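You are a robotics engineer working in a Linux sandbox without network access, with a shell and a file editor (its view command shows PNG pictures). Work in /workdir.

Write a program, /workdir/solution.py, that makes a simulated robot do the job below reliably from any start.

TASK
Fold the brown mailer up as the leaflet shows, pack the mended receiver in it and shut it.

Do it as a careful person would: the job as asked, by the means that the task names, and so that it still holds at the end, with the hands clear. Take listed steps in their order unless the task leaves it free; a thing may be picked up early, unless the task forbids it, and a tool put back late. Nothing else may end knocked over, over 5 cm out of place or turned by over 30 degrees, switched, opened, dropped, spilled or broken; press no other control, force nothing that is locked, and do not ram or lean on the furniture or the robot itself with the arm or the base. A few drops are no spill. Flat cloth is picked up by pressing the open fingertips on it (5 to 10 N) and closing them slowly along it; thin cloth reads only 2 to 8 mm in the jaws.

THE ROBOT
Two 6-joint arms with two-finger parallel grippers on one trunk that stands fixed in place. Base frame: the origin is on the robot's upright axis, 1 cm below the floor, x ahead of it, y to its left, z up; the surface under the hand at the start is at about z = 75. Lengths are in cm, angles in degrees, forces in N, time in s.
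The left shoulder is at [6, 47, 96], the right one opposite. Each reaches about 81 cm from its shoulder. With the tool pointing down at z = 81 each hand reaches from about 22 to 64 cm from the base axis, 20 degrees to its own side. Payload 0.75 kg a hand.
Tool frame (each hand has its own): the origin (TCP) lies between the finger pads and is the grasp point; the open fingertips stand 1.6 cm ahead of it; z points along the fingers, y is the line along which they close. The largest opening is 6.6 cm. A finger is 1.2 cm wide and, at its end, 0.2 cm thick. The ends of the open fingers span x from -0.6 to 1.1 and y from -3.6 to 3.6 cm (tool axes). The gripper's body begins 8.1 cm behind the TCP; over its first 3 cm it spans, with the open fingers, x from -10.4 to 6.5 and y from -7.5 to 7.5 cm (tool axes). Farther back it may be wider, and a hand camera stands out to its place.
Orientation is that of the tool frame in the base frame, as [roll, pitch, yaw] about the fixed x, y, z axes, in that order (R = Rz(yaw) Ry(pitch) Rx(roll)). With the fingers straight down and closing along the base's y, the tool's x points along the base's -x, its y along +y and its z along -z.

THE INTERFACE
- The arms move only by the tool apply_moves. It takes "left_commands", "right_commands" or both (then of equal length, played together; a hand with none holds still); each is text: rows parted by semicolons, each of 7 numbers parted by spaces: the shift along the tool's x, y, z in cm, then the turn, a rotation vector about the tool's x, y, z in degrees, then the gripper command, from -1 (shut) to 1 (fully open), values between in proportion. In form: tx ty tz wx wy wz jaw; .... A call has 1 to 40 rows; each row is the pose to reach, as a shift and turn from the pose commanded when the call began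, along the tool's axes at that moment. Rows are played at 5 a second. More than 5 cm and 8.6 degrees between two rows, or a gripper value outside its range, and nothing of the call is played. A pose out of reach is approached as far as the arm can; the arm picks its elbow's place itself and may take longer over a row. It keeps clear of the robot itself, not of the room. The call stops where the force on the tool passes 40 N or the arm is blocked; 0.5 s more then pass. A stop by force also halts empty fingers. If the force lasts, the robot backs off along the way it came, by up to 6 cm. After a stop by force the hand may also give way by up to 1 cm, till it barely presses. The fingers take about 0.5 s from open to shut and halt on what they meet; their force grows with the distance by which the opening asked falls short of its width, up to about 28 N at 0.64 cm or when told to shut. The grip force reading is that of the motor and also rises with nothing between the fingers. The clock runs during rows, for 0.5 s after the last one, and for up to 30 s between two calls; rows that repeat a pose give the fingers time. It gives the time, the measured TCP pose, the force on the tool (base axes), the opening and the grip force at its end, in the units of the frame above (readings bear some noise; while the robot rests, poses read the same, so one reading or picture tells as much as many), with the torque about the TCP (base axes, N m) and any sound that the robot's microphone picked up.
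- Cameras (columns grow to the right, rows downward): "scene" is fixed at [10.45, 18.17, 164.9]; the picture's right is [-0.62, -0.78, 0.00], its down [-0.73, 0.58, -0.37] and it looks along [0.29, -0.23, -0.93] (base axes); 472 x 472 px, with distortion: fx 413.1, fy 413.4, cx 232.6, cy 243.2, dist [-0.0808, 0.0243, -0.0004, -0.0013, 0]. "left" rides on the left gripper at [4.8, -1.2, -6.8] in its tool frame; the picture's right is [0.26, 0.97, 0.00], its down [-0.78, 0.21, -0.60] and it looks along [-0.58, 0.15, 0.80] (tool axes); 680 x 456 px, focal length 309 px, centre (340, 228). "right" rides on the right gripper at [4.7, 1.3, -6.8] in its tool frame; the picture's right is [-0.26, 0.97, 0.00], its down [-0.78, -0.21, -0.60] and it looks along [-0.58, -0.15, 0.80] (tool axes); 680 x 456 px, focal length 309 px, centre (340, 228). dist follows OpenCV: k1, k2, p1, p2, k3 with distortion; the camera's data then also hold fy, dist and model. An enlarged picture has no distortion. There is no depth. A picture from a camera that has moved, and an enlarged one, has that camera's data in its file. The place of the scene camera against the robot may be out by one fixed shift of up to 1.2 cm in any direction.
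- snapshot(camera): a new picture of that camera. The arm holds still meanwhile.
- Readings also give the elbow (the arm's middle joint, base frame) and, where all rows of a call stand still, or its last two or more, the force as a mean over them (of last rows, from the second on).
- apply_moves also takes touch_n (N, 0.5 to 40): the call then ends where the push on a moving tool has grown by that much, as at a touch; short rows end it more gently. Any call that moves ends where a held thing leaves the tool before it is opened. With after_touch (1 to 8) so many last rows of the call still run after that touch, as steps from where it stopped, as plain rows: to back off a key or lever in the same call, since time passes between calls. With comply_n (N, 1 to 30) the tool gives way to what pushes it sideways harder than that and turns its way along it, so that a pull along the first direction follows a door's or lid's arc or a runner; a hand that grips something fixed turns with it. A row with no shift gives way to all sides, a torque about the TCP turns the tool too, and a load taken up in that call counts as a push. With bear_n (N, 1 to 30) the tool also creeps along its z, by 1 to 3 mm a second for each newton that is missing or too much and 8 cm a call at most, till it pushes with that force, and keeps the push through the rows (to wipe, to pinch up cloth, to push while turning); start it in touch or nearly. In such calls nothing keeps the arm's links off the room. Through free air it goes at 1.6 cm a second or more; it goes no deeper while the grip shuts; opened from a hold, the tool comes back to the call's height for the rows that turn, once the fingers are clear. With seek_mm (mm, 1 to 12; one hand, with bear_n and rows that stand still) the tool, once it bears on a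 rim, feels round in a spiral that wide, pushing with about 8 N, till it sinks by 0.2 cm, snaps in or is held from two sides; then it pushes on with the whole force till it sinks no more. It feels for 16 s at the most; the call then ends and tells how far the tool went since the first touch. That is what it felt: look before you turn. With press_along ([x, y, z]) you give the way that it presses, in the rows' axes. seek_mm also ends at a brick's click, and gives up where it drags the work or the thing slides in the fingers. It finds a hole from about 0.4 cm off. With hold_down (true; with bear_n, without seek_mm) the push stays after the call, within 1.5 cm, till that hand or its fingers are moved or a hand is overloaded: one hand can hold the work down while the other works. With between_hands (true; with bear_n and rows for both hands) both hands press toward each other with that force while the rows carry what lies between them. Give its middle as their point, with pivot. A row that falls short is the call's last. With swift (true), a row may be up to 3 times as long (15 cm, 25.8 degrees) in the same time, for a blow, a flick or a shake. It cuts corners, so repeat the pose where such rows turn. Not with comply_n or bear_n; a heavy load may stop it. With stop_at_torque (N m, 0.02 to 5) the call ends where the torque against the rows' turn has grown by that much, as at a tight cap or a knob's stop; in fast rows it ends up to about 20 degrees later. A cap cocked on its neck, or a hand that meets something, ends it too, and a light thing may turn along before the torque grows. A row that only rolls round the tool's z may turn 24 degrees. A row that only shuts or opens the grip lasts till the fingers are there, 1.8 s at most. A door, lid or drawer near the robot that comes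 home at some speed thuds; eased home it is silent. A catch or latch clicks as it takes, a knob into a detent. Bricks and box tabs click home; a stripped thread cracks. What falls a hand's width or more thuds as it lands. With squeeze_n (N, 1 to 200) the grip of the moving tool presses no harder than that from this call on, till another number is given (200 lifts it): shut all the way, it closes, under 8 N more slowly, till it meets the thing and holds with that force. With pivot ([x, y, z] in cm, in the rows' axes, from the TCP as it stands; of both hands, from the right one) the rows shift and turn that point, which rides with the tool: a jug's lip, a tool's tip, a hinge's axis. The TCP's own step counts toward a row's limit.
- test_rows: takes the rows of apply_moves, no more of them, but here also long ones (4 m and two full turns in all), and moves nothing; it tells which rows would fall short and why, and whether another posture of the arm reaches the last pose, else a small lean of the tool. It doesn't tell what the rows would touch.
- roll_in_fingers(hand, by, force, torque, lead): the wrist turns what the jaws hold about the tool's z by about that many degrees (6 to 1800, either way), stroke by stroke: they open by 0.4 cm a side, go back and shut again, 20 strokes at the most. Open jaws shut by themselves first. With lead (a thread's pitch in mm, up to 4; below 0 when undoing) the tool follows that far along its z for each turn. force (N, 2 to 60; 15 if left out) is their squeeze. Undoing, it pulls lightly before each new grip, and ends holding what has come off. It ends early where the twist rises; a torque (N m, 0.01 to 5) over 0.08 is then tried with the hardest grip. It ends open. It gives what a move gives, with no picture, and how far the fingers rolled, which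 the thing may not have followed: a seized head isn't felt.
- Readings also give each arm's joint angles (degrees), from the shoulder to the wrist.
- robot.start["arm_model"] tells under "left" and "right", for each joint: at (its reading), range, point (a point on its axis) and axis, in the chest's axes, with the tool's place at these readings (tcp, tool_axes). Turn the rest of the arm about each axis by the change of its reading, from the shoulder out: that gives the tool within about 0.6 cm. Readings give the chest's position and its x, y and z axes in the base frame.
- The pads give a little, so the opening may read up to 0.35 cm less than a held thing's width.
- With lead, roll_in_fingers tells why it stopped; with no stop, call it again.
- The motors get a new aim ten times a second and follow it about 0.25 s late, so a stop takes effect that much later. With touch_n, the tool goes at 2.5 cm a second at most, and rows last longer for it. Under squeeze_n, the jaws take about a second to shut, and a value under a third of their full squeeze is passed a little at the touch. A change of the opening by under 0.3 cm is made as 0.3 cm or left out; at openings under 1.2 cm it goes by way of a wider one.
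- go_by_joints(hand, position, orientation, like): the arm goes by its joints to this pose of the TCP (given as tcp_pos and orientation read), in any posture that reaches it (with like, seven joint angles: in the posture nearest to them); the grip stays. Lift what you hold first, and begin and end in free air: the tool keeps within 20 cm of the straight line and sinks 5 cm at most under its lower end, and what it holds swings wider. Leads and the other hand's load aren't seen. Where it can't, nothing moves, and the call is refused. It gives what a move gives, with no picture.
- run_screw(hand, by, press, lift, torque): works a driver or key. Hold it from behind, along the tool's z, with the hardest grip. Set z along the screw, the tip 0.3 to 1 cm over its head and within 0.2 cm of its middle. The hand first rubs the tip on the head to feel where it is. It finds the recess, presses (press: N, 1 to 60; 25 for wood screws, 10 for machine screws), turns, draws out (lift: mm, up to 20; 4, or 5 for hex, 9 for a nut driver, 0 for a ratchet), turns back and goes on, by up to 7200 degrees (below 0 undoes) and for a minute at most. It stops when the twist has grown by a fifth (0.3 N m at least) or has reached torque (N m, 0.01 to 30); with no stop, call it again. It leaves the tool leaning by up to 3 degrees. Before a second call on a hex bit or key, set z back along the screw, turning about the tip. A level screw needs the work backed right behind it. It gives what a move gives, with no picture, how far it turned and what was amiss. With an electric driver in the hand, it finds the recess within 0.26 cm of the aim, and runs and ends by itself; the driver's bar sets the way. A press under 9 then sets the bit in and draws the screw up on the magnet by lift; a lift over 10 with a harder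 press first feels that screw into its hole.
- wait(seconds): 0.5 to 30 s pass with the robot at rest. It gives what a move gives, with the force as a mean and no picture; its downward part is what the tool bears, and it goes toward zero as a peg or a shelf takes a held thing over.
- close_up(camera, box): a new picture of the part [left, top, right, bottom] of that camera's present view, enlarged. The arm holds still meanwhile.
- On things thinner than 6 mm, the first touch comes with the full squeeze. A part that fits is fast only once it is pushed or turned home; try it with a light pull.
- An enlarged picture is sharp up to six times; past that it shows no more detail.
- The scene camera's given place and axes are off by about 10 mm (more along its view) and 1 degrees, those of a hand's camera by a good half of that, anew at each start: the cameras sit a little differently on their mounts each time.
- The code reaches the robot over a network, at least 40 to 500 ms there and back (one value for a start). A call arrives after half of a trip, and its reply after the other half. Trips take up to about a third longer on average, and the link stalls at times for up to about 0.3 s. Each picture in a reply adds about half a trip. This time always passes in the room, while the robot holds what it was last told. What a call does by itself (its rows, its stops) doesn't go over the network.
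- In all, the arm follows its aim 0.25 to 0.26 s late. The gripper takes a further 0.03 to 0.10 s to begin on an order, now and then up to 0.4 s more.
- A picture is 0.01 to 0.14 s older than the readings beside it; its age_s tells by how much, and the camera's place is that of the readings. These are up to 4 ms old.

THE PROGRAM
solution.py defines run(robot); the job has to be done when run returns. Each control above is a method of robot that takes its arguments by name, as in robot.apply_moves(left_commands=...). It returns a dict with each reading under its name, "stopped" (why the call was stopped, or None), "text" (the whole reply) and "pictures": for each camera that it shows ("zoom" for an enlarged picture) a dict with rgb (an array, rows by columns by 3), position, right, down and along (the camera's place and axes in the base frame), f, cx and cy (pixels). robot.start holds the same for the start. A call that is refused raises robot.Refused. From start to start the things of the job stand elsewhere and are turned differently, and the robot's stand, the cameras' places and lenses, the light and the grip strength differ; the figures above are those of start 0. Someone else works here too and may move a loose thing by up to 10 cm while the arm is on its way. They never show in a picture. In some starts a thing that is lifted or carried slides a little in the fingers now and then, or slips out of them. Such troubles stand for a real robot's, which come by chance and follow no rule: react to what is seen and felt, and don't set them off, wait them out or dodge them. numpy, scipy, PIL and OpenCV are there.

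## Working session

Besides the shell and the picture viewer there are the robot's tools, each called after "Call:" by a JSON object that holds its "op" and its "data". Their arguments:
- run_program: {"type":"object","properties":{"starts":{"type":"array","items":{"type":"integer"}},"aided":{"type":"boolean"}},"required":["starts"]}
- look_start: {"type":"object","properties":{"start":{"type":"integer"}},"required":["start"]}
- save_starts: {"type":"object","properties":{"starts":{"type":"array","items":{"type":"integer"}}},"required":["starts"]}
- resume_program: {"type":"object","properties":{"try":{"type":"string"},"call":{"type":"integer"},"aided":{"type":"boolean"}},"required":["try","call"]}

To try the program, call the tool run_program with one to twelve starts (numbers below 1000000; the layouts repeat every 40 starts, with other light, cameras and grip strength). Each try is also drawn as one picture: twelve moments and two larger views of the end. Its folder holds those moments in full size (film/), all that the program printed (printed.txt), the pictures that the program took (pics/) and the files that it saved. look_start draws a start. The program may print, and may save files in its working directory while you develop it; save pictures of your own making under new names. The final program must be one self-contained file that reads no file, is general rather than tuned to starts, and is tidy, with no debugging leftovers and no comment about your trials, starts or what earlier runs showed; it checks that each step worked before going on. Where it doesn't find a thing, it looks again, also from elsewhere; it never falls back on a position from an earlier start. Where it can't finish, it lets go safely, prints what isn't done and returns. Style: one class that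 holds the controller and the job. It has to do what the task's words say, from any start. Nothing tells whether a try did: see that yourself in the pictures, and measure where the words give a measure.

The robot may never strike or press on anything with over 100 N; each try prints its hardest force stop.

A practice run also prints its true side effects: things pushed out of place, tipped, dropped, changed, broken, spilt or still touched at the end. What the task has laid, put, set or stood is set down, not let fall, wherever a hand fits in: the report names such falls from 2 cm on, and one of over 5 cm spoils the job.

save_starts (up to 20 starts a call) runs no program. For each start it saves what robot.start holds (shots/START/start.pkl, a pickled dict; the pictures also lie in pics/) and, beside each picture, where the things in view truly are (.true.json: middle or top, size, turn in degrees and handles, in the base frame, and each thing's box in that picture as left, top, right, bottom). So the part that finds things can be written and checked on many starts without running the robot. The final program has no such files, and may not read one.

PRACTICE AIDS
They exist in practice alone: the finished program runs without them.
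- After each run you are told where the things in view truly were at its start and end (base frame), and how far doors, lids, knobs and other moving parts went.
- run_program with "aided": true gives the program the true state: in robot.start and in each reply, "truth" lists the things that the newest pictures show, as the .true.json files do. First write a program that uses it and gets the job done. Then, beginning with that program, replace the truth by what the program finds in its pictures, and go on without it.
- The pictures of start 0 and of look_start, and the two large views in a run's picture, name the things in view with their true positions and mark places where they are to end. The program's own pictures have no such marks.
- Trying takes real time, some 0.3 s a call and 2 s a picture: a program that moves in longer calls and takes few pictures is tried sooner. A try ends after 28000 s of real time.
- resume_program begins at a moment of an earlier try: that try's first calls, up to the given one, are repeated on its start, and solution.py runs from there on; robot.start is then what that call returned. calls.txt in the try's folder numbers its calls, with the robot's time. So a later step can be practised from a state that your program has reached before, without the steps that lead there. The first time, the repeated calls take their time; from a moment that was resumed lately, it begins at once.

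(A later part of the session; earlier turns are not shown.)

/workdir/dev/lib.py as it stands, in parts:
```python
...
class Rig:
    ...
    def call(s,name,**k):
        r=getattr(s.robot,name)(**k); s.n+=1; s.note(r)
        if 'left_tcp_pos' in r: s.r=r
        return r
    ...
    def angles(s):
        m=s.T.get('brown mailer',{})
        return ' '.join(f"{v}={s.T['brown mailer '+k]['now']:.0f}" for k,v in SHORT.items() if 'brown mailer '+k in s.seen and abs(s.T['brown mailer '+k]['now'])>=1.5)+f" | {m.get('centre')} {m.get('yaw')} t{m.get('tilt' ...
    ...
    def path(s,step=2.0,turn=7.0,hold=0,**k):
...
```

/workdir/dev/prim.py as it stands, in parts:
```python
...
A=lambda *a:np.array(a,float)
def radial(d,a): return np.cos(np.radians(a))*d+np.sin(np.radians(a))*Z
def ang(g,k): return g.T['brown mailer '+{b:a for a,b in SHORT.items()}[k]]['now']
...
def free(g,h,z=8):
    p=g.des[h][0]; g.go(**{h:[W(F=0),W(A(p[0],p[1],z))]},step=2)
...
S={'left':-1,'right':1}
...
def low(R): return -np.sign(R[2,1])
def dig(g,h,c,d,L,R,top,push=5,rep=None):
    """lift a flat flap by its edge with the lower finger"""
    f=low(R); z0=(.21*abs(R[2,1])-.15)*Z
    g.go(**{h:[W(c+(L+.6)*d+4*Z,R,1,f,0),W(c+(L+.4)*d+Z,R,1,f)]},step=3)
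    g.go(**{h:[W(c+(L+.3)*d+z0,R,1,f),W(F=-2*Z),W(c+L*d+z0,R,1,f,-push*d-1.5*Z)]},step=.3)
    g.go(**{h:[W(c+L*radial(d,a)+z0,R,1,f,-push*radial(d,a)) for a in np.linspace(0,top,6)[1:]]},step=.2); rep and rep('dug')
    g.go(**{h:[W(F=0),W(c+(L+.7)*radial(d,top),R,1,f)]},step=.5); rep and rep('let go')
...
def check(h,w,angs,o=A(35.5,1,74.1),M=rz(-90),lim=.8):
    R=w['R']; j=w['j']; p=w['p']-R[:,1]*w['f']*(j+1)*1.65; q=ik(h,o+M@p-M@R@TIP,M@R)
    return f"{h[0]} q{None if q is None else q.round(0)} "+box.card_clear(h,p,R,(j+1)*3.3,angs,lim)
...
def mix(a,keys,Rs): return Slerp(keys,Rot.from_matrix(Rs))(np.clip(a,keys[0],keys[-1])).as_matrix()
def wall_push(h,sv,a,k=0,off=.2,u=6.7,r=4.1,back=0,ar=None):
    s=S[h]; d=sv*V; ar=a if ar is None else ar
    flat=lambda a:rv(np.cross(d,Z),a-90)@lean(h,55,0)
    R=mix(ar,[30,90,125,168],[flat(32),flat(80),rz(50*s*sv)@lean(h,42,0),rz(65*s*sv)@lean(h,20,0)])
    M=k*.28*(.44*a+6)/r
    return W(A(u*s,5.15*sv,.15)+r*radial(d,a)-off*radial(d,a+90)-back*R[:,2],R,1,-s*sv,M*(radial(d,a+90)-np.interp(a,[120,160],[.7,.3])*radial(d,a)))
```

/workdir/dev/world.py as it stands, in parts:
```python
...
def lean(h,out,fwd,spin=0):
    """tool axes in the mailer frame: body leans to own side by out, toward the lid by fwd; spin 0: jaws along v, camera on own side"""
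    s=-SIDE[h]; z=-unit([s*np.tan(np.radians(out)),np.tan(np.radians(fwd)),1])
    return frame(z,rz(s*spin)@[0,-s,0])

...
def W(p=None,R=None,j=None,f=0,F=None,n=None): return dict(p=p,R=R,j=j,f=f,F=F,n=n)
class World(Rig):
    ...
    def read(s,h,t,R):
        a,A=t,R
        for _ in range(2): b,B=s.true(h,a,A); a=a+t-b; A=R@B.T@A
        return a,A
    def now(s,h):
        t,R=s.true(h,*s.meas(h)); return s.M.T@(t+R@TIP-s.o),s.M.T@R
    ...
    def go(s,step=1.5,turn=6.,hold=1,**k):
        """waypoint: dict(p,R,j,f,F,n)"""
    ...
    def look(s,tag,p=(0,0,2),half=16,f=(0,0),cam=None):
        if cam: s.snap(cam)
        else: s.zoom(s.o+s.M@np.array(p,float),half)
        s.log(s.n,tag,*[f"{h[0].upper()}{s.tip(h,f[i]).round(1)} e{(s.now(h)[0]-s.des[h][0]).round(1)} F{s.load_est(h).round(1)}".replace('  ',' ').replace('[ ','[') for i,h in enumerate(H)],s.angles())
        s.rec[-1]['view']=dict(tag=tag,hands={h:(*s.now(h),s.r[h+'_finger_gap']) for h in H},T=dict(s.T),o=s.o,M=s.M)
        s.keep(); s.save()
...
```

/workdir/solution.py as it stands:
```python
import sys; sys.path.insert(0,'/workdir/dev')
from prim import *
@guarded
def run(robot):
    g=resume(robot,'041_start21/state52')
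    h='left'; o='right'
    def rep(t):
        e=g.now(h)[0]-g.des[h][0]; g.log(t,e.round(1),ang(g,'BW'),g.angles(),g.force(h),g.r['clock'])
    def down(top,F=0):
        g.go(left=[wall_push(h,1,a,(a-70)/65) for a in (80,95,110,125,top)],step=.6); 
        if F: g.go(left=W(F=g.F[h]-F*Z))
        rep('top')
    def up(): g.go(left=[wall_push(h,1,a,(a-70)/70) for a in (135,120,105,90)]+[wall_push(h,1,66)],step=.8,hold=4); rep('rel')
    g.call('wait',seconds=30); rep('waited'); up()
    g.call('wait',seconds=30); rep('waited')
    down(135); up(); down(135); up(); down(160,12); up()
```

Call:
{"op": "resume_program", "data": {"try": "041_start21", "call": 52, "aided": true}}

```text
start 21: the program ran to its end; ended at 192 s after 10 calls; force stops 0; side effects: post box right inner is still touched; picture: runs/042_start21/film.png
truly, at the start (base frame, cm): brown mailer middle [37.2, 6.4, 74.3], turned -95.0 degrees; mended receiver middle [53.9, -18.9, 75.3], turned -1.0 degrees; brown mailer inside top [37.6, 6.4, 74.4], turned -95.0 degrees; brown mailer left front ear middle [30.4, 17.2, 74.3], turned to -0.0 degrees (shut 90.0, open 0.0); brown mailer left outer wall middle [38.1, 17.4, 74.3], turned to -0.0 degrees (shut 90.0, open 0.0); brown mailer front wall middle [29.4, 7.1, 74.3], turned to 0.0 degrees (shut 90.0, open 0.0); brown mailer left wall top middle [38.4, 20.3, 74.3], turned to -0.0 degrees (shut 90.0, open 0.0); brown mailer left inner wall middle [38.6, 23.2, 74.3], turned to -0.0 degrees (shut 90.0, open 0.0); brown mailer left back ear middle [45.7, 15.9, 74.3], turned to 0.0 degrees (shut 90.0, open 0.0); brown mailer back wall middle [45.0, 5.7, 74.3], turned to -0.0 degrees (shut 90.0, open 0.0); brown mailer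 right front ear middle [28.7, -3.1, 74.3], turned to -0.0 degrees (shut 90.0, open 0.0); brown mailer right outer wall middle [36.3, -4.6, 74.3], turned to -0.0 degrees (shut 90.0, open 0.0); brown mailer right inner wall middle [35.8, -10.4, 74.3], turned to -0.0 degrees (shut 90.0, open 0.0); brown mailer right wall top middle [36.0, -7.5, 74.3], turned to -0.0 degrees (shut 90.0, open 0.0); brown mailer left lid wing middle [53.4, 14.2, 74.3], turned to 0.0 degrees (shut 90.0, open 0.0); brown mailer right back ear middle [44.0, -4.4, 74.3], turned to 0.0 degrees (shut 90.0, open 0.0)
truly, at the end (base frame, cm): brown mailer middle [35.9, 0.9, 74.3], turned -88.0 degrees; mended receiver middle [53.9, -18.9, 75.3], turned -1.0 degrees; brown mailer inside top [36.3, 0.9, 74.4], turned -88.0 degrees; brown mailer right inner wall middle [36.4, -15.9, 74.3], turned to 0.6 degrees (shut 90.0, open 0.0); brown mailer right wall top middle [36.3, -13.0, 74.3], turned to -0.6 degrees (shut 90.0, open 0.0); brown mailer left lid wing middle [41.7, 10.2, 84.6], turned to 0.0 degrees (shut 90.0, open 0.0); brown mailer left back ear middle [41.1, 11.3, 76.8], turned to -5.2 degrees (shut 90.0, open 0.0); brown mailer right outer wall middle [36.2, -10.1, 74.3], turned to -0.0 degrees (shut 90.0, open 0.0); brown mailer right back ear middle [41.7, -9.1, 76.8], turned to -2.0 degrees (shut 90.0, open 0.0); brown mailer back wall middle [41.3, 1.1, 76.9], turned to 84.3 degrees (shut 90.0, open 0.0); brown mailer lid middle [42.0, 1.1, 84.5], turned to 0.4 degrees (shut 90.0, open 0.0); brown mailer left outer wall middle [35.5, 11.9, 74.3], turned to 0.0 degrees (shut 90.0, open 0.0); brown mailer right front ear middle [28.5, -9.5, 74.3], turned to 0.9 degrees (shut 90.0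, open 0.0); brown mailer left wall top middle [35.4, 14.9, 74.3], turned to 0.3 degrees (shut 90.0, open 0.0); brown mailer left inner wall middle [35.3, 17.8, 74.3], turned to -0.0 degrees (shut 90.0, open 0.0); brown mailer right lid wing middle [42.2, -8.0, 84.6], turned to 1.3 degrees (shut 90.0, open 0.0)
truly, parts that move: brown mailer left front ear turns from 90 (shut) to 0 (open) degrees: -0 at the start, -0 to 1.4 on the way, 1.4 at the end; brown mailer left outer wall turns from 90 (shut) to 0 (open) degrees: -0 at the start, -0 to 1.4 on the way, 0 at the end; brown mailer front wall turns from 90 (shut) to 0 (open) degrees: 0 at the start, 0 to 0 on the way, 0 at the end; brown mailer left wall top turns from 90 (shut) to 0 (open) degrees: -0 at the start, -0 to 0.3 on the way, 0.3 at the end; brown mailer left inner wall turns from 90 (shut) to 0 (open) degrees: -0 at the start, -0 to -0 on the way, -0 at the end; brown mailer left back ear turns from 90 (shut) to 0 (open) degrees: 0 at the start, -14 to 0 on the way, -5.2 at the end; brown mailer back wall turns from 90 (shut) to 0 (open) degrees: -0 at the start, -0 to 143.9 on the way, 84.3 at the end; brown mailer right front ear turns from 90 (shut) to 0 (open) degrees: -0 at the start, -0 to 1 on the way, 0.9 at the end
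```

```bash
cd /workdir && ./show 4 400
```

```text
runs/042_start21
waited [0.2 0.9 1.1] 141.2 BW=141 lbe=-11 rbe=-12 | [35.8, 0.9, 74.3] -88.0 t0 [ 6.16 -4.02  6.84] 126.8
rel [-0.1 -0.  -0.1] 83.2 BW=83 rbe=-2 | [35.8, 0.9, 74.3] -88.0 t0 [-6.81  3.01  3.11] 132.0
waited [-0.1  0.  -0.1] 83.2 BW=83 rbe=-2 | [35.8, 0.9, 74.3] -88.0 t0 [-7.03  3.22  3.25] 162.6
top [-0.  -0.4 -0.2] 134.9 BW=135 rbe=-2 | [35.8, 0.9, 74.3] -88.0 t0 [10.2 -6.7 -0.9] 166.6
rel [-0.  -0.  -0.1] 83.2 BW=83 rbe=-2 | [35.8, 0.9, 74.3] -88.0 t0 [-6.9   3.3   3.15] 171.3
top [-0.  -0.4 -0.1] 134.7 BW=135 rbe=-2 | [35.8, 0.9, 74.3] -88.0 t0 [10.2 -5.6 -4. ] 175.3
rel [-0.  -0.2  0. ] 83.2 BW=83 rbe=-2 | [35.8, 0.9, 74.3] -88.0 t0 [-6.99  3.13  3.24] 179.9
top [0.2 0.4 0.6] 143.9 BW=144 lbe=-14 rbe=-15 | [35.8, 0.9, 74.3] -88.0 t0 [ 1.6  0.1 17. ] 186.0
rel [-0.  -0.1 -0.1] 84.3 BW=84 lbe=-5 rbe=-2 | [35.9, 0.9, 74.3] -88.0 t0 [-6.59  3.04  3.06] 191.6
```

```bash
cd /workdir && python3 - <<'E'
s=open('solution.py').read()
a=s.index("    g.call('wait',seconds=30); rep('waited'); up()")
s=s[:a]+"""    up()
    for t in (4,8,16,30,90):
        down(135)
        for i in range(int(np.ceil(t/30))): g.call('wait',seconds=min(t,30))
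        up()
    g.go(left=wall_push(h,1,75,back=9)); free(g,o); g.look('done')
"""
open('solution.py','w').write(s)
E
```

```text
(no output)
```

Call:
{"op": "resume_program", "data": {"try": "041_start21", "call": 52, "aided": true}}

```text
start 21: the program ran to its end; ended at 303 s after 22 calls; force stops 0; side effects: none; picture: runs/043_start21/film.png
truly, at the start (base frame, cm): brown mailer middle [37.2, 6.4, 74.3], turned -95.0 degrees; mended receiver middle [53.9, -18.9, 75.3], turned -1.0 degrees; brown mailer inside top [37.6, 6.4, 74.4], turned -95.0 degrees; brown mailer left front ear middle [30.4, 17.2, 74.3], turned to -0.0 degrees (shut 90.0, open 0.0); brown mailer left outer wall middle [38.1, 17.4, 74.3], turned to -0.0 degrees (shut 90.0, open 0.0); brown mailer front wall middle [29.4, 7.1, 74.3], turned to 0.0 degrees (shut 90.0, open 0.0); brown mailer left wall top middle [38.4, 20.3, 74.3], turned to -0.0 degrees (shut 90.0, open 0.0); brown mailer left inner wall middle [38.6, 23.2, 74.3], turned to -0.0 degrees (shut 90.0, open 0.0); brown mailer left back ear middle [45.7, 15.9, 74.3], turned to 0.0 degrees (shut 90.0, open 0.0); brown mailer back wall middle [45.0, 5.7, 74.3], turned to -0.0 degrees (shut 90.0, open 0.0); brown mailer right front ear middle [28.7, -3.1, 74.3], turned to -0.0 degrees (shut 90.0, open 0.0); brown mailer right outer wall middle [36.3, -4.6, 74.3], turned to -0.0 degrees (shut 90.0, open 0.0); brown mailer right inner wall middle [35.8, -10.4, 74.3], turned to -0.0 degrees (shut 90.0, open 0.0); brown mailer right wall top middle [36.0, -7.5, 74.3], turned to -0.0 degrees (shut 90.0, open 0.0); brown mailer left lid wing middle [53.4, 14.2, 74.3], turned to 0.0 degrees (shut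 90.0, open 0.0); brown mailer right back ear middle [44.0, -4.4, 74.3], turned to 0.0 degrees (shut 90.0, open 0.0)
truly, at the end (base frame, cm): brown mailer middle [35.7, 0.9, 74.3], turned -88.0 degrees; mended receiver middle [53.9, -18.9, 75.3], turned -1.0 degrees; brown mailer inside top [36.1, 0.9, 74.4], turned -88.0 degrees; brown mailer left lid wing middle [43.0, 10.3, 84.3], turned to 0.0 degrees (shut 90.0, open 0.0); brown mailer right inner wall middle [36.4, -16.0, 74.3], turned to 0.4 degrees (shut 90.0, open 0.0); brown mailer right wall top middle [36.3, -13.1, 74.3], turned to -0.4 degrees (shut 90.0, open 0.0); brown mailer left back ear middle [41.1, 11.3, 76.7], turned to -1.1 degrees (shut 90.0, open 0.0); brown mailer right outer wall middle [36.1, -10.1, 74.3], turned to 0.1 degrees (shut 90.0, open 0.0); brown mailer right lid wing middle [43.7, -7.9, 84.3], turned to 1.3 degrees (shut 90.0, open 0.0); brown mailer right back ear middle [41.9, -9.1, 76.7], turned to -0.6 degrees (shut 90.0, open 0.0); brown mailer right front ear middle [28.5, -9.7, 74.3], turned to 0.9 degrees (shut 90.0, open 0.0); brown mailer left wall top middle [35.1, 14.9, 74.3], turned to 0.3 degrees (shut 90.0, open 0.0); brown mailer left inner wall middle [35.0, 17.8, 74.3], turned to -0.0 degrees (shut 90.0, open 0.0); brown mailer left outer wall middle [35.2, 11.9, 74.3], turned to 0.1 degrees (shut 90.0, open 0.0); brown mailer lid middle [43.3, 1.2, 84.3], turned to 0.4 degrees (shut 90.0, open 0.0); brown mailer tuck flap middle [45.1, 1.3, 91.3], turned to 0.0 degrees (shut 90.0, open 0.0)
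truly, parts that move: brown mailer left front ear turns from 90 (shut) to 0 (open) degrees: -0 at the start, -0 to 1.4 on the way, 1.3 at the end; brown mailer left outer wall turns from 90 (shut) to 0 (open) degrees: -0 at the start, -0 to 0.1 on the way, 0.1 at the end; brown mailer front wall turns from 90 (shut) to 0 (open) degrees: 0 at the start, 0 to 0 on the way, 0 at the end; brown mailer left wall top turns from 90 (shut) to 0 (open) degrees: -0 at the start, -0 to 0.3 on the way, 0.3 at the end; brown mailer left inner wall turns from 90 (shut) to 0 (open) degrees: -0 at the start, -0 to -0 on the way, -0 at the end; brown mailer left back ear turns from 90 (shut) to 0 (open) degrees: 0 at the start, -6.7 to 0 on the way, -1.1 at the end; brown mailer back wall turns from 90 (shut) to 0 (open) degrees: -0 at the start, -0 to 139.8 on the way, 75.8 at the end; brown mailer right front ear turns from 90 (shut) to 0 (open) degrees: -0 at the start, -0 to 1 on the way, 0.9 at the end
```

```bash
cd /workdir && ./show 4 400
```

```text
runs/043_start21
rel [-0.1 -0.  -0.1] 75.8 BW=76 | [35.8, 0.9, 74.3] -88.0 t0 [-6.72  3.15  3.23] 101.5
top [ 0.  -0.4 -0.3] 134.7 BW=135 | [35.8, 0.9, 74.3] -88.0 t0 [ 6.1 -5.3 -3.3] 105.5
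rel [-0. -0. -0.] 75.8 BW=76 | [35.8, 0.9, 74.3] -88.0 t0 [-6.69  3.26  3.36] 114.7
top [-0.  -0.4 -0.1] 134.3 BW=134 | [35.8, 0.9, 74.3] -88.0 t0 [ 9.8 -8.1 -3.2] 118.7
rel [ 0.  -0.2  0. ] 75.8 BW=76 | [35.8, 0.9, 74.3] -88.0 t0 [-6.48  3.1   3.19] 131.9
top [ 0.  -0.3 -0.2] 134.3 BW=134 | [35.8, 0.9, 74.3] -88.0 t0 [ 9.9 -6.  -3.3] 135.9
rel [-0.1 -0.1  0.1] 75.8 BW=76 | [35.8, 0.9, 74.3] -88.0 t0 [-6.52  3.32  3.22] 157.2
top [ 0.2 -0.4 -0.2] 134.3 BW=134 | [35.8, 0.9, 74.3] -88.0 t0 [10.5 -6.3 -3. ] 161.2
rel [ 0.  -0.   0.1] 75.8 BW=76 | [35.8, 0.9, 74.3] -88.0 t0 [-6.63  2.94  3.08] 196.4
top [ 0.  -0.5 -0.2] 135.1 BW=135 | [35.8, 0.9, 74.3] -88.0 t0 [ 5.7 -4.2 -2.9] 200.4
rel [-0.2 -0.1  0. ] 75.8 BW=76 | [35.8, 0.9, 74.3] -88.0 t0 [-6.78  3.44  3.01] 296.9
74 done L[-14.  5.3 10.3] e[0.1 -0.  0.2] F[1. 1.3 0.5] R[14.8 -0.  7.9] e[-0.2 -0. -0.1] F[-0.3 0.7 2.1]  | [35.7, 0.9, 74.3] -88.0 t0
```

```bash
cd /workdir && cat > dev/job.py <<'E'
from prim import *
def moment(k,a): return k*min(a,.44*a+6)
def wall_pose(h,sv,a):
    s=S[h]
    if sv<0: return rz(-s*np.interp(a,[0,60],[12,22]))@lean(h,np.interp(a,[0,40,140],[61,58,45]),0,-90)
    flat=lambda a:rv(U,a-90)@lean(h,55,0)
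    return mix(a,[0,35,90,135],[rz(12*s)@lean(h,61,0,-90),flat(42),flat(80),rz(45*s)@lean(h,42,0)])
def wall_way(h,sv,a,u=6.7,k=0,back=0,rad=0,r=4.1,off=None):
    s=S[h]; d=sv*V; R=wall_pose(h,sv,a); M=k*moment(.28,a)/r
    off=.2+(.45*np.sin(np.radians(a)) if sv<0 else 0)
    return W(A(u*s,5.15*sv,.15)+r*radial(d,a)-off*radial(d,a+90)-back*R[:,2],R,1,-s,M*(radial(d,a+90)-rad*radial(d,a)))
def start_wall(g,h,sv,top,rep):
    s=S[h]; R=lean(h,61,0,-90); f=-s
    dig(g,h,A(7.99*s,7.0*sv,.15),s*U,4.69,lean(h,10,0,-90),29,4,rep=rep)
    g.go(**{h:[W(A(13.4*s,7.9*sv,1.2),R,1,f)]}); g.go(**{h:[W(A(13.2*s,7.9*sv,.33),R,1,f),W(A(11.5*s,8.1*sv,.35),R,1,f),W(A(9.5*s,8.8*sv,.45),R,1,f),W(A(7.6*s,9.2*sv,.45),wall_pose(h,sv,0),1,f)]},step=.4); rep('in')
    for a in (15,35,55,top):
        g.go(**{h:wall_way(h,sv,a,7.5,1)},step=.5); rep(a)
        if ang(g,'BW' if sv>0 else 'FW')<a-20: raise RuntimeError('lost')
    g.go(**{h:[wall_way(h,sv,a,7.8) for a in (60,45,28)]+[wall_way(h,sv,25,7.8,back=8)]},step=1); rep('out')
def set_wall(g,h,sv,rep,wait=15):
    g.go(**{h:[wall_way(h,sv,24,back=9),wall_way(h,sv,24,back=4)]},step=2); g.go(**{h:wall_way(h,sv,24)},step=.8); rep('in')
    for a in (40,55,70,85,100,115,130,140):
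        g.go(**{h:wall_way(h,sv,a,k=min(1,(a-35)/45),rad=.9)},step=.5,hold=0); rep(a)
    g.go(**{h:W(F=g.F[h]-10*Z-3*sv*V)}); g.call('wait',seconds=wait); rep('pressed')
    g.go(**{h:[wall_way(h,sv,a,k=max(0,a-80)/55) for a in (135,120,105,90,68)]},step=.8); rep('rel')
    g.go(**{h:wall_way(h,sv,68,back=11)})
def reporter(g,h,lim=2):
    def rep(t):
        e=g.now(h)[0]-g.des[h][0]; g.log(t,e.round(1),g.angles())
        if np.linalg.norm(e)>lim: g.look('off'); raise RuntimeError('off')
    return rep
E
cat > tmp/t1.py <<'E'
import sys; sys.path.insert(0,'/workdir/dev')
from job import *
print(low(lean('left',61,0,-90)))
for sv,n in ((1,'BW'),(-1,'FW')):
  ex={'FW':83} if sv>0 else {'BW':39}
  for b in (9,3,0): print(b,check('left',wall_way('left',sv,24,back=b),{n:33,'lbe':15,'lfe':15,**ex},lim=.5))
  for a in (15,40,70,90,115,140): print(a,check('left',wall_way('left',sv,a),{n:a,**ex},lim=.5))
E
python3 tmp/t1.py
```

```text
1.0
9 l q[ 17.  51.  80.  68.  79. -65.] 
3 l q[ 23.  53.  80.  73.  74. -66.] lw/f+@1.8:0.27 lbe/f+@-0.6:0.48
0 l q[ 26.  55.  79.  75.  71. -66.] lw/f+@5.8:0.42
15 l q[ 27.  54.  81.  77.  67. -57.] lbe/f+@3.5:-0.69 lw/f+@3.2:-0.63 BW/f+@1.6:-0.42 LID/f+@1.0:-0.12
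40 l q[ 26.  54.  80.  72.  74. -81.] lw/f+@1.4:0.01 BW/f+@1.2:0.02 LID/f+@1.2:0.02 lbe/f+@1.6:0.07
70 l q[  30.   43.   97.   78.   58. -104.] BW/f+@-0.1:0.03 lbe/f+@1.1:0.14 LID/f+@1.1:0.21 lw/f+@1.2:0.24
90 l q[  33.   38.  107.   88.   48. -124.] BW/f+@0.0:0.01 lbe/f+@0.9:0.11 LID/f+@0.9:0.33 lw/f+@1.2:0.38
115 l q[  32.   41.   97.   62.   58. -123.] BW/f+@-0.1:0.0 LID/f+@0.1:0.47 lbe/f+@0.5:0.47
140 l q[  34.   45.   87.   46.   66. -127.] BW/f+@-0.1:-0.02 lw/f-@2.7:0.4
9 l q[ 48.  16. 151. 149.  47. -82.] 
3 l q[ 53.  27. 140. 155.  47. -84.] lfe/f+@0.4:0.01
0 l q[ 55.  31. 134. 157.  46. -84.] lfe/f+@4.4:-0.34 FW/f+@1.3:0.1
15 l q[ 54.  33. 134. 155.  48. -84.] lfe/f+@2.2:-0.58 FW/f+@1.2:-0.42
40 l q[ 56.  29. 134. 160.  42. -83.] lfe/f+@3.0:-0.71 FW/f+@1.2:-0.33
70 l q[ 56.  25. 132. 161.  31. -81.] lfe/f+@2.4:-0.33 FW/f+@1.2:-0.12
90 l q[ 54.  24. 129. 154.  26. -75.] lfe/f+@1.2:-0.01 FW/f+@1.2:0.0
115 l q[ 52.  25. 124. 143.  20. -65.] FW/f+@-0.1:0.05 lfe/f+@0.7:0.2
140 l q[ 50.  27. 120. 130.  16. -53.] FW/f+@-0.1:-0.0 lfe/f+@0.6:0.27
```

```bash
cd /workdir && ls && ls dev && wc -l dev/*.py && cat dev/lib.py
```

```text
dev
pics
runs
shots
show
solution.py
start0
tmp
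__pycache__
ana.py
box.py
cal21.pkl
draw.py
job.py
kin.py
lib.py
prim.py
vis.py
world.py
   25 dev/ana.py
   70 dev/box.py
   29 dev/draw.py
   31 dev/job.py
   29 dev/kin.py
   92 dev/lib.py
  129 dev/prim.py
   80 dev/vis.py
  114 dev/world.py
  599 total
import numpy as np, json, pickle, cv2, time
from scipy.spatial.transform import Rotation as Rot, Slerp
H=('left','right')
def unit(v): v=np.asarray(v,float); return v/np.linalg.norm(v)
def rz(a): return Rot.from_euler('z',a,degrees=True).as_matrix()
def rv(axis,a): return Rot.from_rotvec(unit(axis)*np.radians(a)).as_matrix()
DOWN=np.diag([-1.,1,-1])
def frame(z,y):
    z=unit(z); y=np.asarray(y,float); y=unit(y-z*(y@z)); return np.column_stack([np.cross(y,z),y,z])
def project(pic,P):
    d=np.atleast_2d(P)-pic['position']
    z=d@pic['along']; x=d@pic['right']/z; y=d@pic['down']/z
    if 'dist' in pic:
        k1,k2,p1,p2,k3=pic['dist']; r=x*x+y*y; s=1+k1*r+k2*r*r+k3*r**3
        x,y=x*s+2*p1*x*y+p2*(r+2*x*x), y*s+p1*(r+2*y*y)+2*p2*x*y
    return np.column_stack([pic['f']*x+pic['cx'],pic.get('fy',pic['f'])*y+pic['cy']])
SHORT={'front wall':'FW','back wall':'BW','left front ear':'lfe','right front ear':'rfe','left back ear':'lbe','right back ear':'rbe','left outer wall':'LO','left wall top':'LT','left inner wall':'LI','right outer wall':'RO','right wall top':'RT','right inner wall':'RI','lid':'LID','left lid wing':'lw','right lid wing':'rw','tuck flap':'tk'}
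class Rig:
    def __init__(s,robot):
        s.robot=robot; s.r=robot.start; s.logf=open('log.txt','w'); s.n=0; s.rec=[]
        s.cmd={h:s.meas(h) for h in H}; s.jaw={h:float(np.clip(s.r[h+'_finger_gap']/3.3-1,-1,1)) for h in H}
        s.T={}; s.note(s.r); s.scene=s.r.get('pictures',{}).get('scene')
    def log(s,*a): print(*a,file=s.logf,flush=True)
    def note(s,r):
        s.seen=set()
        for t in r.get('truth') or []: s.T[t['name']]=t; s.seen.add(t['name'])
    def call(s,name,**k):
        r=getattr(s.robot,name)(**k); s.n+=1; s.note(r)
        if 'left_tcp_pos' in r: s.r=r
        return r
    def meas(s,h): return np.array(s.r[h+'_tcp_pos']),Rot.from_euler('xyz',s.r[h+'_orientation'],degrees=True).as_matrix()
    def force(s,h): return np.array(s.r.get(h+'_mean force',s.r[h+'_contact_force']))
    def angles(s):
        m=s.T.get('brown mailer',{})
        return ' '.join(f"{v}={s.T['brown mailer '+k]['now']:.0f}" for k,v in SHORT.items() if 'brown mailer '+k in s.seen and abs(s.T['brown mailer '+k]['now'])>=1.5)+f" | {m.get('centre')} {m.get('yaw')} t{m.get('tilt')}"+('' if 'brown mailer' in s.seen else '(old)')
    def play(s,rows,**k):
        """rows: {hand:[(p,R,jaw)]} equal length"""
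        n=len(next(iter(rows.values())))
        for i in range(0,n,40):
            a={}
            for h,L in rows.items():
                p0,R0=s.cmd[h]
                a[h+'_commands']=';'.join(' '.join(f'{v:.4f}' for v in [*(R0.T@(p-p0)),*Rot.from_matrix(R0.T@R).as_rotvec(degrees=True),j]) for p,R,j in L[i:i+40])
            r=s.call('apply_moves',**a,**k)
            extra=[l for l in r['text'].split('\n') if not l.startswith(('clock','left_','right_','chest','left joints','right joints','stops so far','stopped in'))]
            if extra or r['stopped']: s.log('  !!',s.n,(r['stopped'] or '')[:100],extra)
            for h,L in rows.items():
                p,R,j=L[i:i+40][-1]; s.jaw[h]=j
                s.cmd[h]=s.meas(h) if r['stopped'] else (np.array(p,float),R)
            s.rec.append(dict(n=s.n,cmd=dict(s.cmd),jaw=dict(s.jaw),r={k:v for k,v in r.items() if k!='pictures'}))
            if r['stopped']: s.save(); raise RuntimeError('stopped')
            if any('out of reach' in l for l in extra): s.save(); raise RuntimeError('short')
        return r
    def path(s,step=2.0,turn=7.0,hold=0,**k):
        ways={h:k.pop(h) for h in H if h in k}
        ways={h:[w] if isinstance(w,tuple) else w for h,w in ways.items()}
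        rows={h:[] for h in ways}; cur={h:(*s.cmd[h],s.jaw[h]) for h in ways}
        for i in range(max(len(w) for w in ways.values())):
            tg={}; n=1
            for h,w in ways.items():
                t=list(w[min(i,len(w)-1)])+[None]*2
                tg[h]=tuple(cur[h][j] if t[j] is None else np.asarray(t[j],float) for j in range(3))
                n=max(n,int(np.ceil(np.linalg.norm(tg[h][0]-cur[h][0])/step-1e-6)),int(np.ceil(np.degrees(Rot.from_matrix(cur[h][1].T@tg[h][1]).magnitude())/turn-1e-6)))
            for h in ways:
                w=Rot.from_matrix(cur[h][1].T@tg[h][1]).as_rotvec()
                for j in range(1,n+1):
                    f=j/n; rows[h].append((cur[h][0]*(1-f)+tg[h][0]*f,cur[h][1]@Rot.from_rotvec(w*f).as_matrix(),float(np.clip(cur[h][2]*(1-f)+tg[h][2]*f,-1,1))))
            cur=tg
        for h in rows: rows[h]+=[rows[h][-1]]*hold
        return s.play(rows,**k)
    def sync(s,h,p,R):
        r=s.call('go_by_joints',hand=h,position=[float(v) for v in p],orientation=[float(v) for v in Rot.from_matrix(R).as_euler('xyz',degrees=True)]); s.cmd[h]=(np.array(p,float),R); return r
    def snap(s,cam):
        r=s.call('snapshot',camera=cam); p=r['pictures'][cam]
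        if cam=='scene': s.scene=p
        s.rec.append(dict(n=s.n,cam=cam,cmd=dict(s.cmd),jaw=dict(s.jaw),r={k:v for k,v in s.r.items() if k!='pictures'},truth=r.get('truth')))
        return p
    def zoom(s,P,half):
        if s.scene is None: s.snap('scene')
        c=project(s.scene,P)[0]; w=half*s.scene['f']/((np.array(P)-s.scene['position'])@s.scene['along']); w=min(w,235)
        c=np.clip(c,w,471-w)
        r=s.call('close_up',camera='scene',box=[int(c[0]-w),int(c[1]-w),int(c[0]+w),int(c[1]+w)])
        s.rec.append(dict(n=s.n,cam='zoom',cmd=dict(s.cmd),jaw=dict(s.jaw),r={k:v for k,v in s.r.items() if k!='pictures'},truth=r.get('truth')))
        return r['pictures']['zoom']
    def truth_frame(s):
        m=s.T['brown mailer']; c=np.array(m['centre']); y=m['yaw']
        a=s.T.get('brown mailer left outer wall'); b=s.T.get('brown mailer right outer wall')
        if a and b:
            d=np.array(b['pivot'])-a['pivot']; y2=np.degrees(np.arctan2(d[1],d[0]))
            if abs(y2-y)<1: y=(y+y2)/2
        return c-[0,0,0.15],rz(y)
    def save(s): pickle.dump(s.rec,open('rec.pkl','wb'))
```

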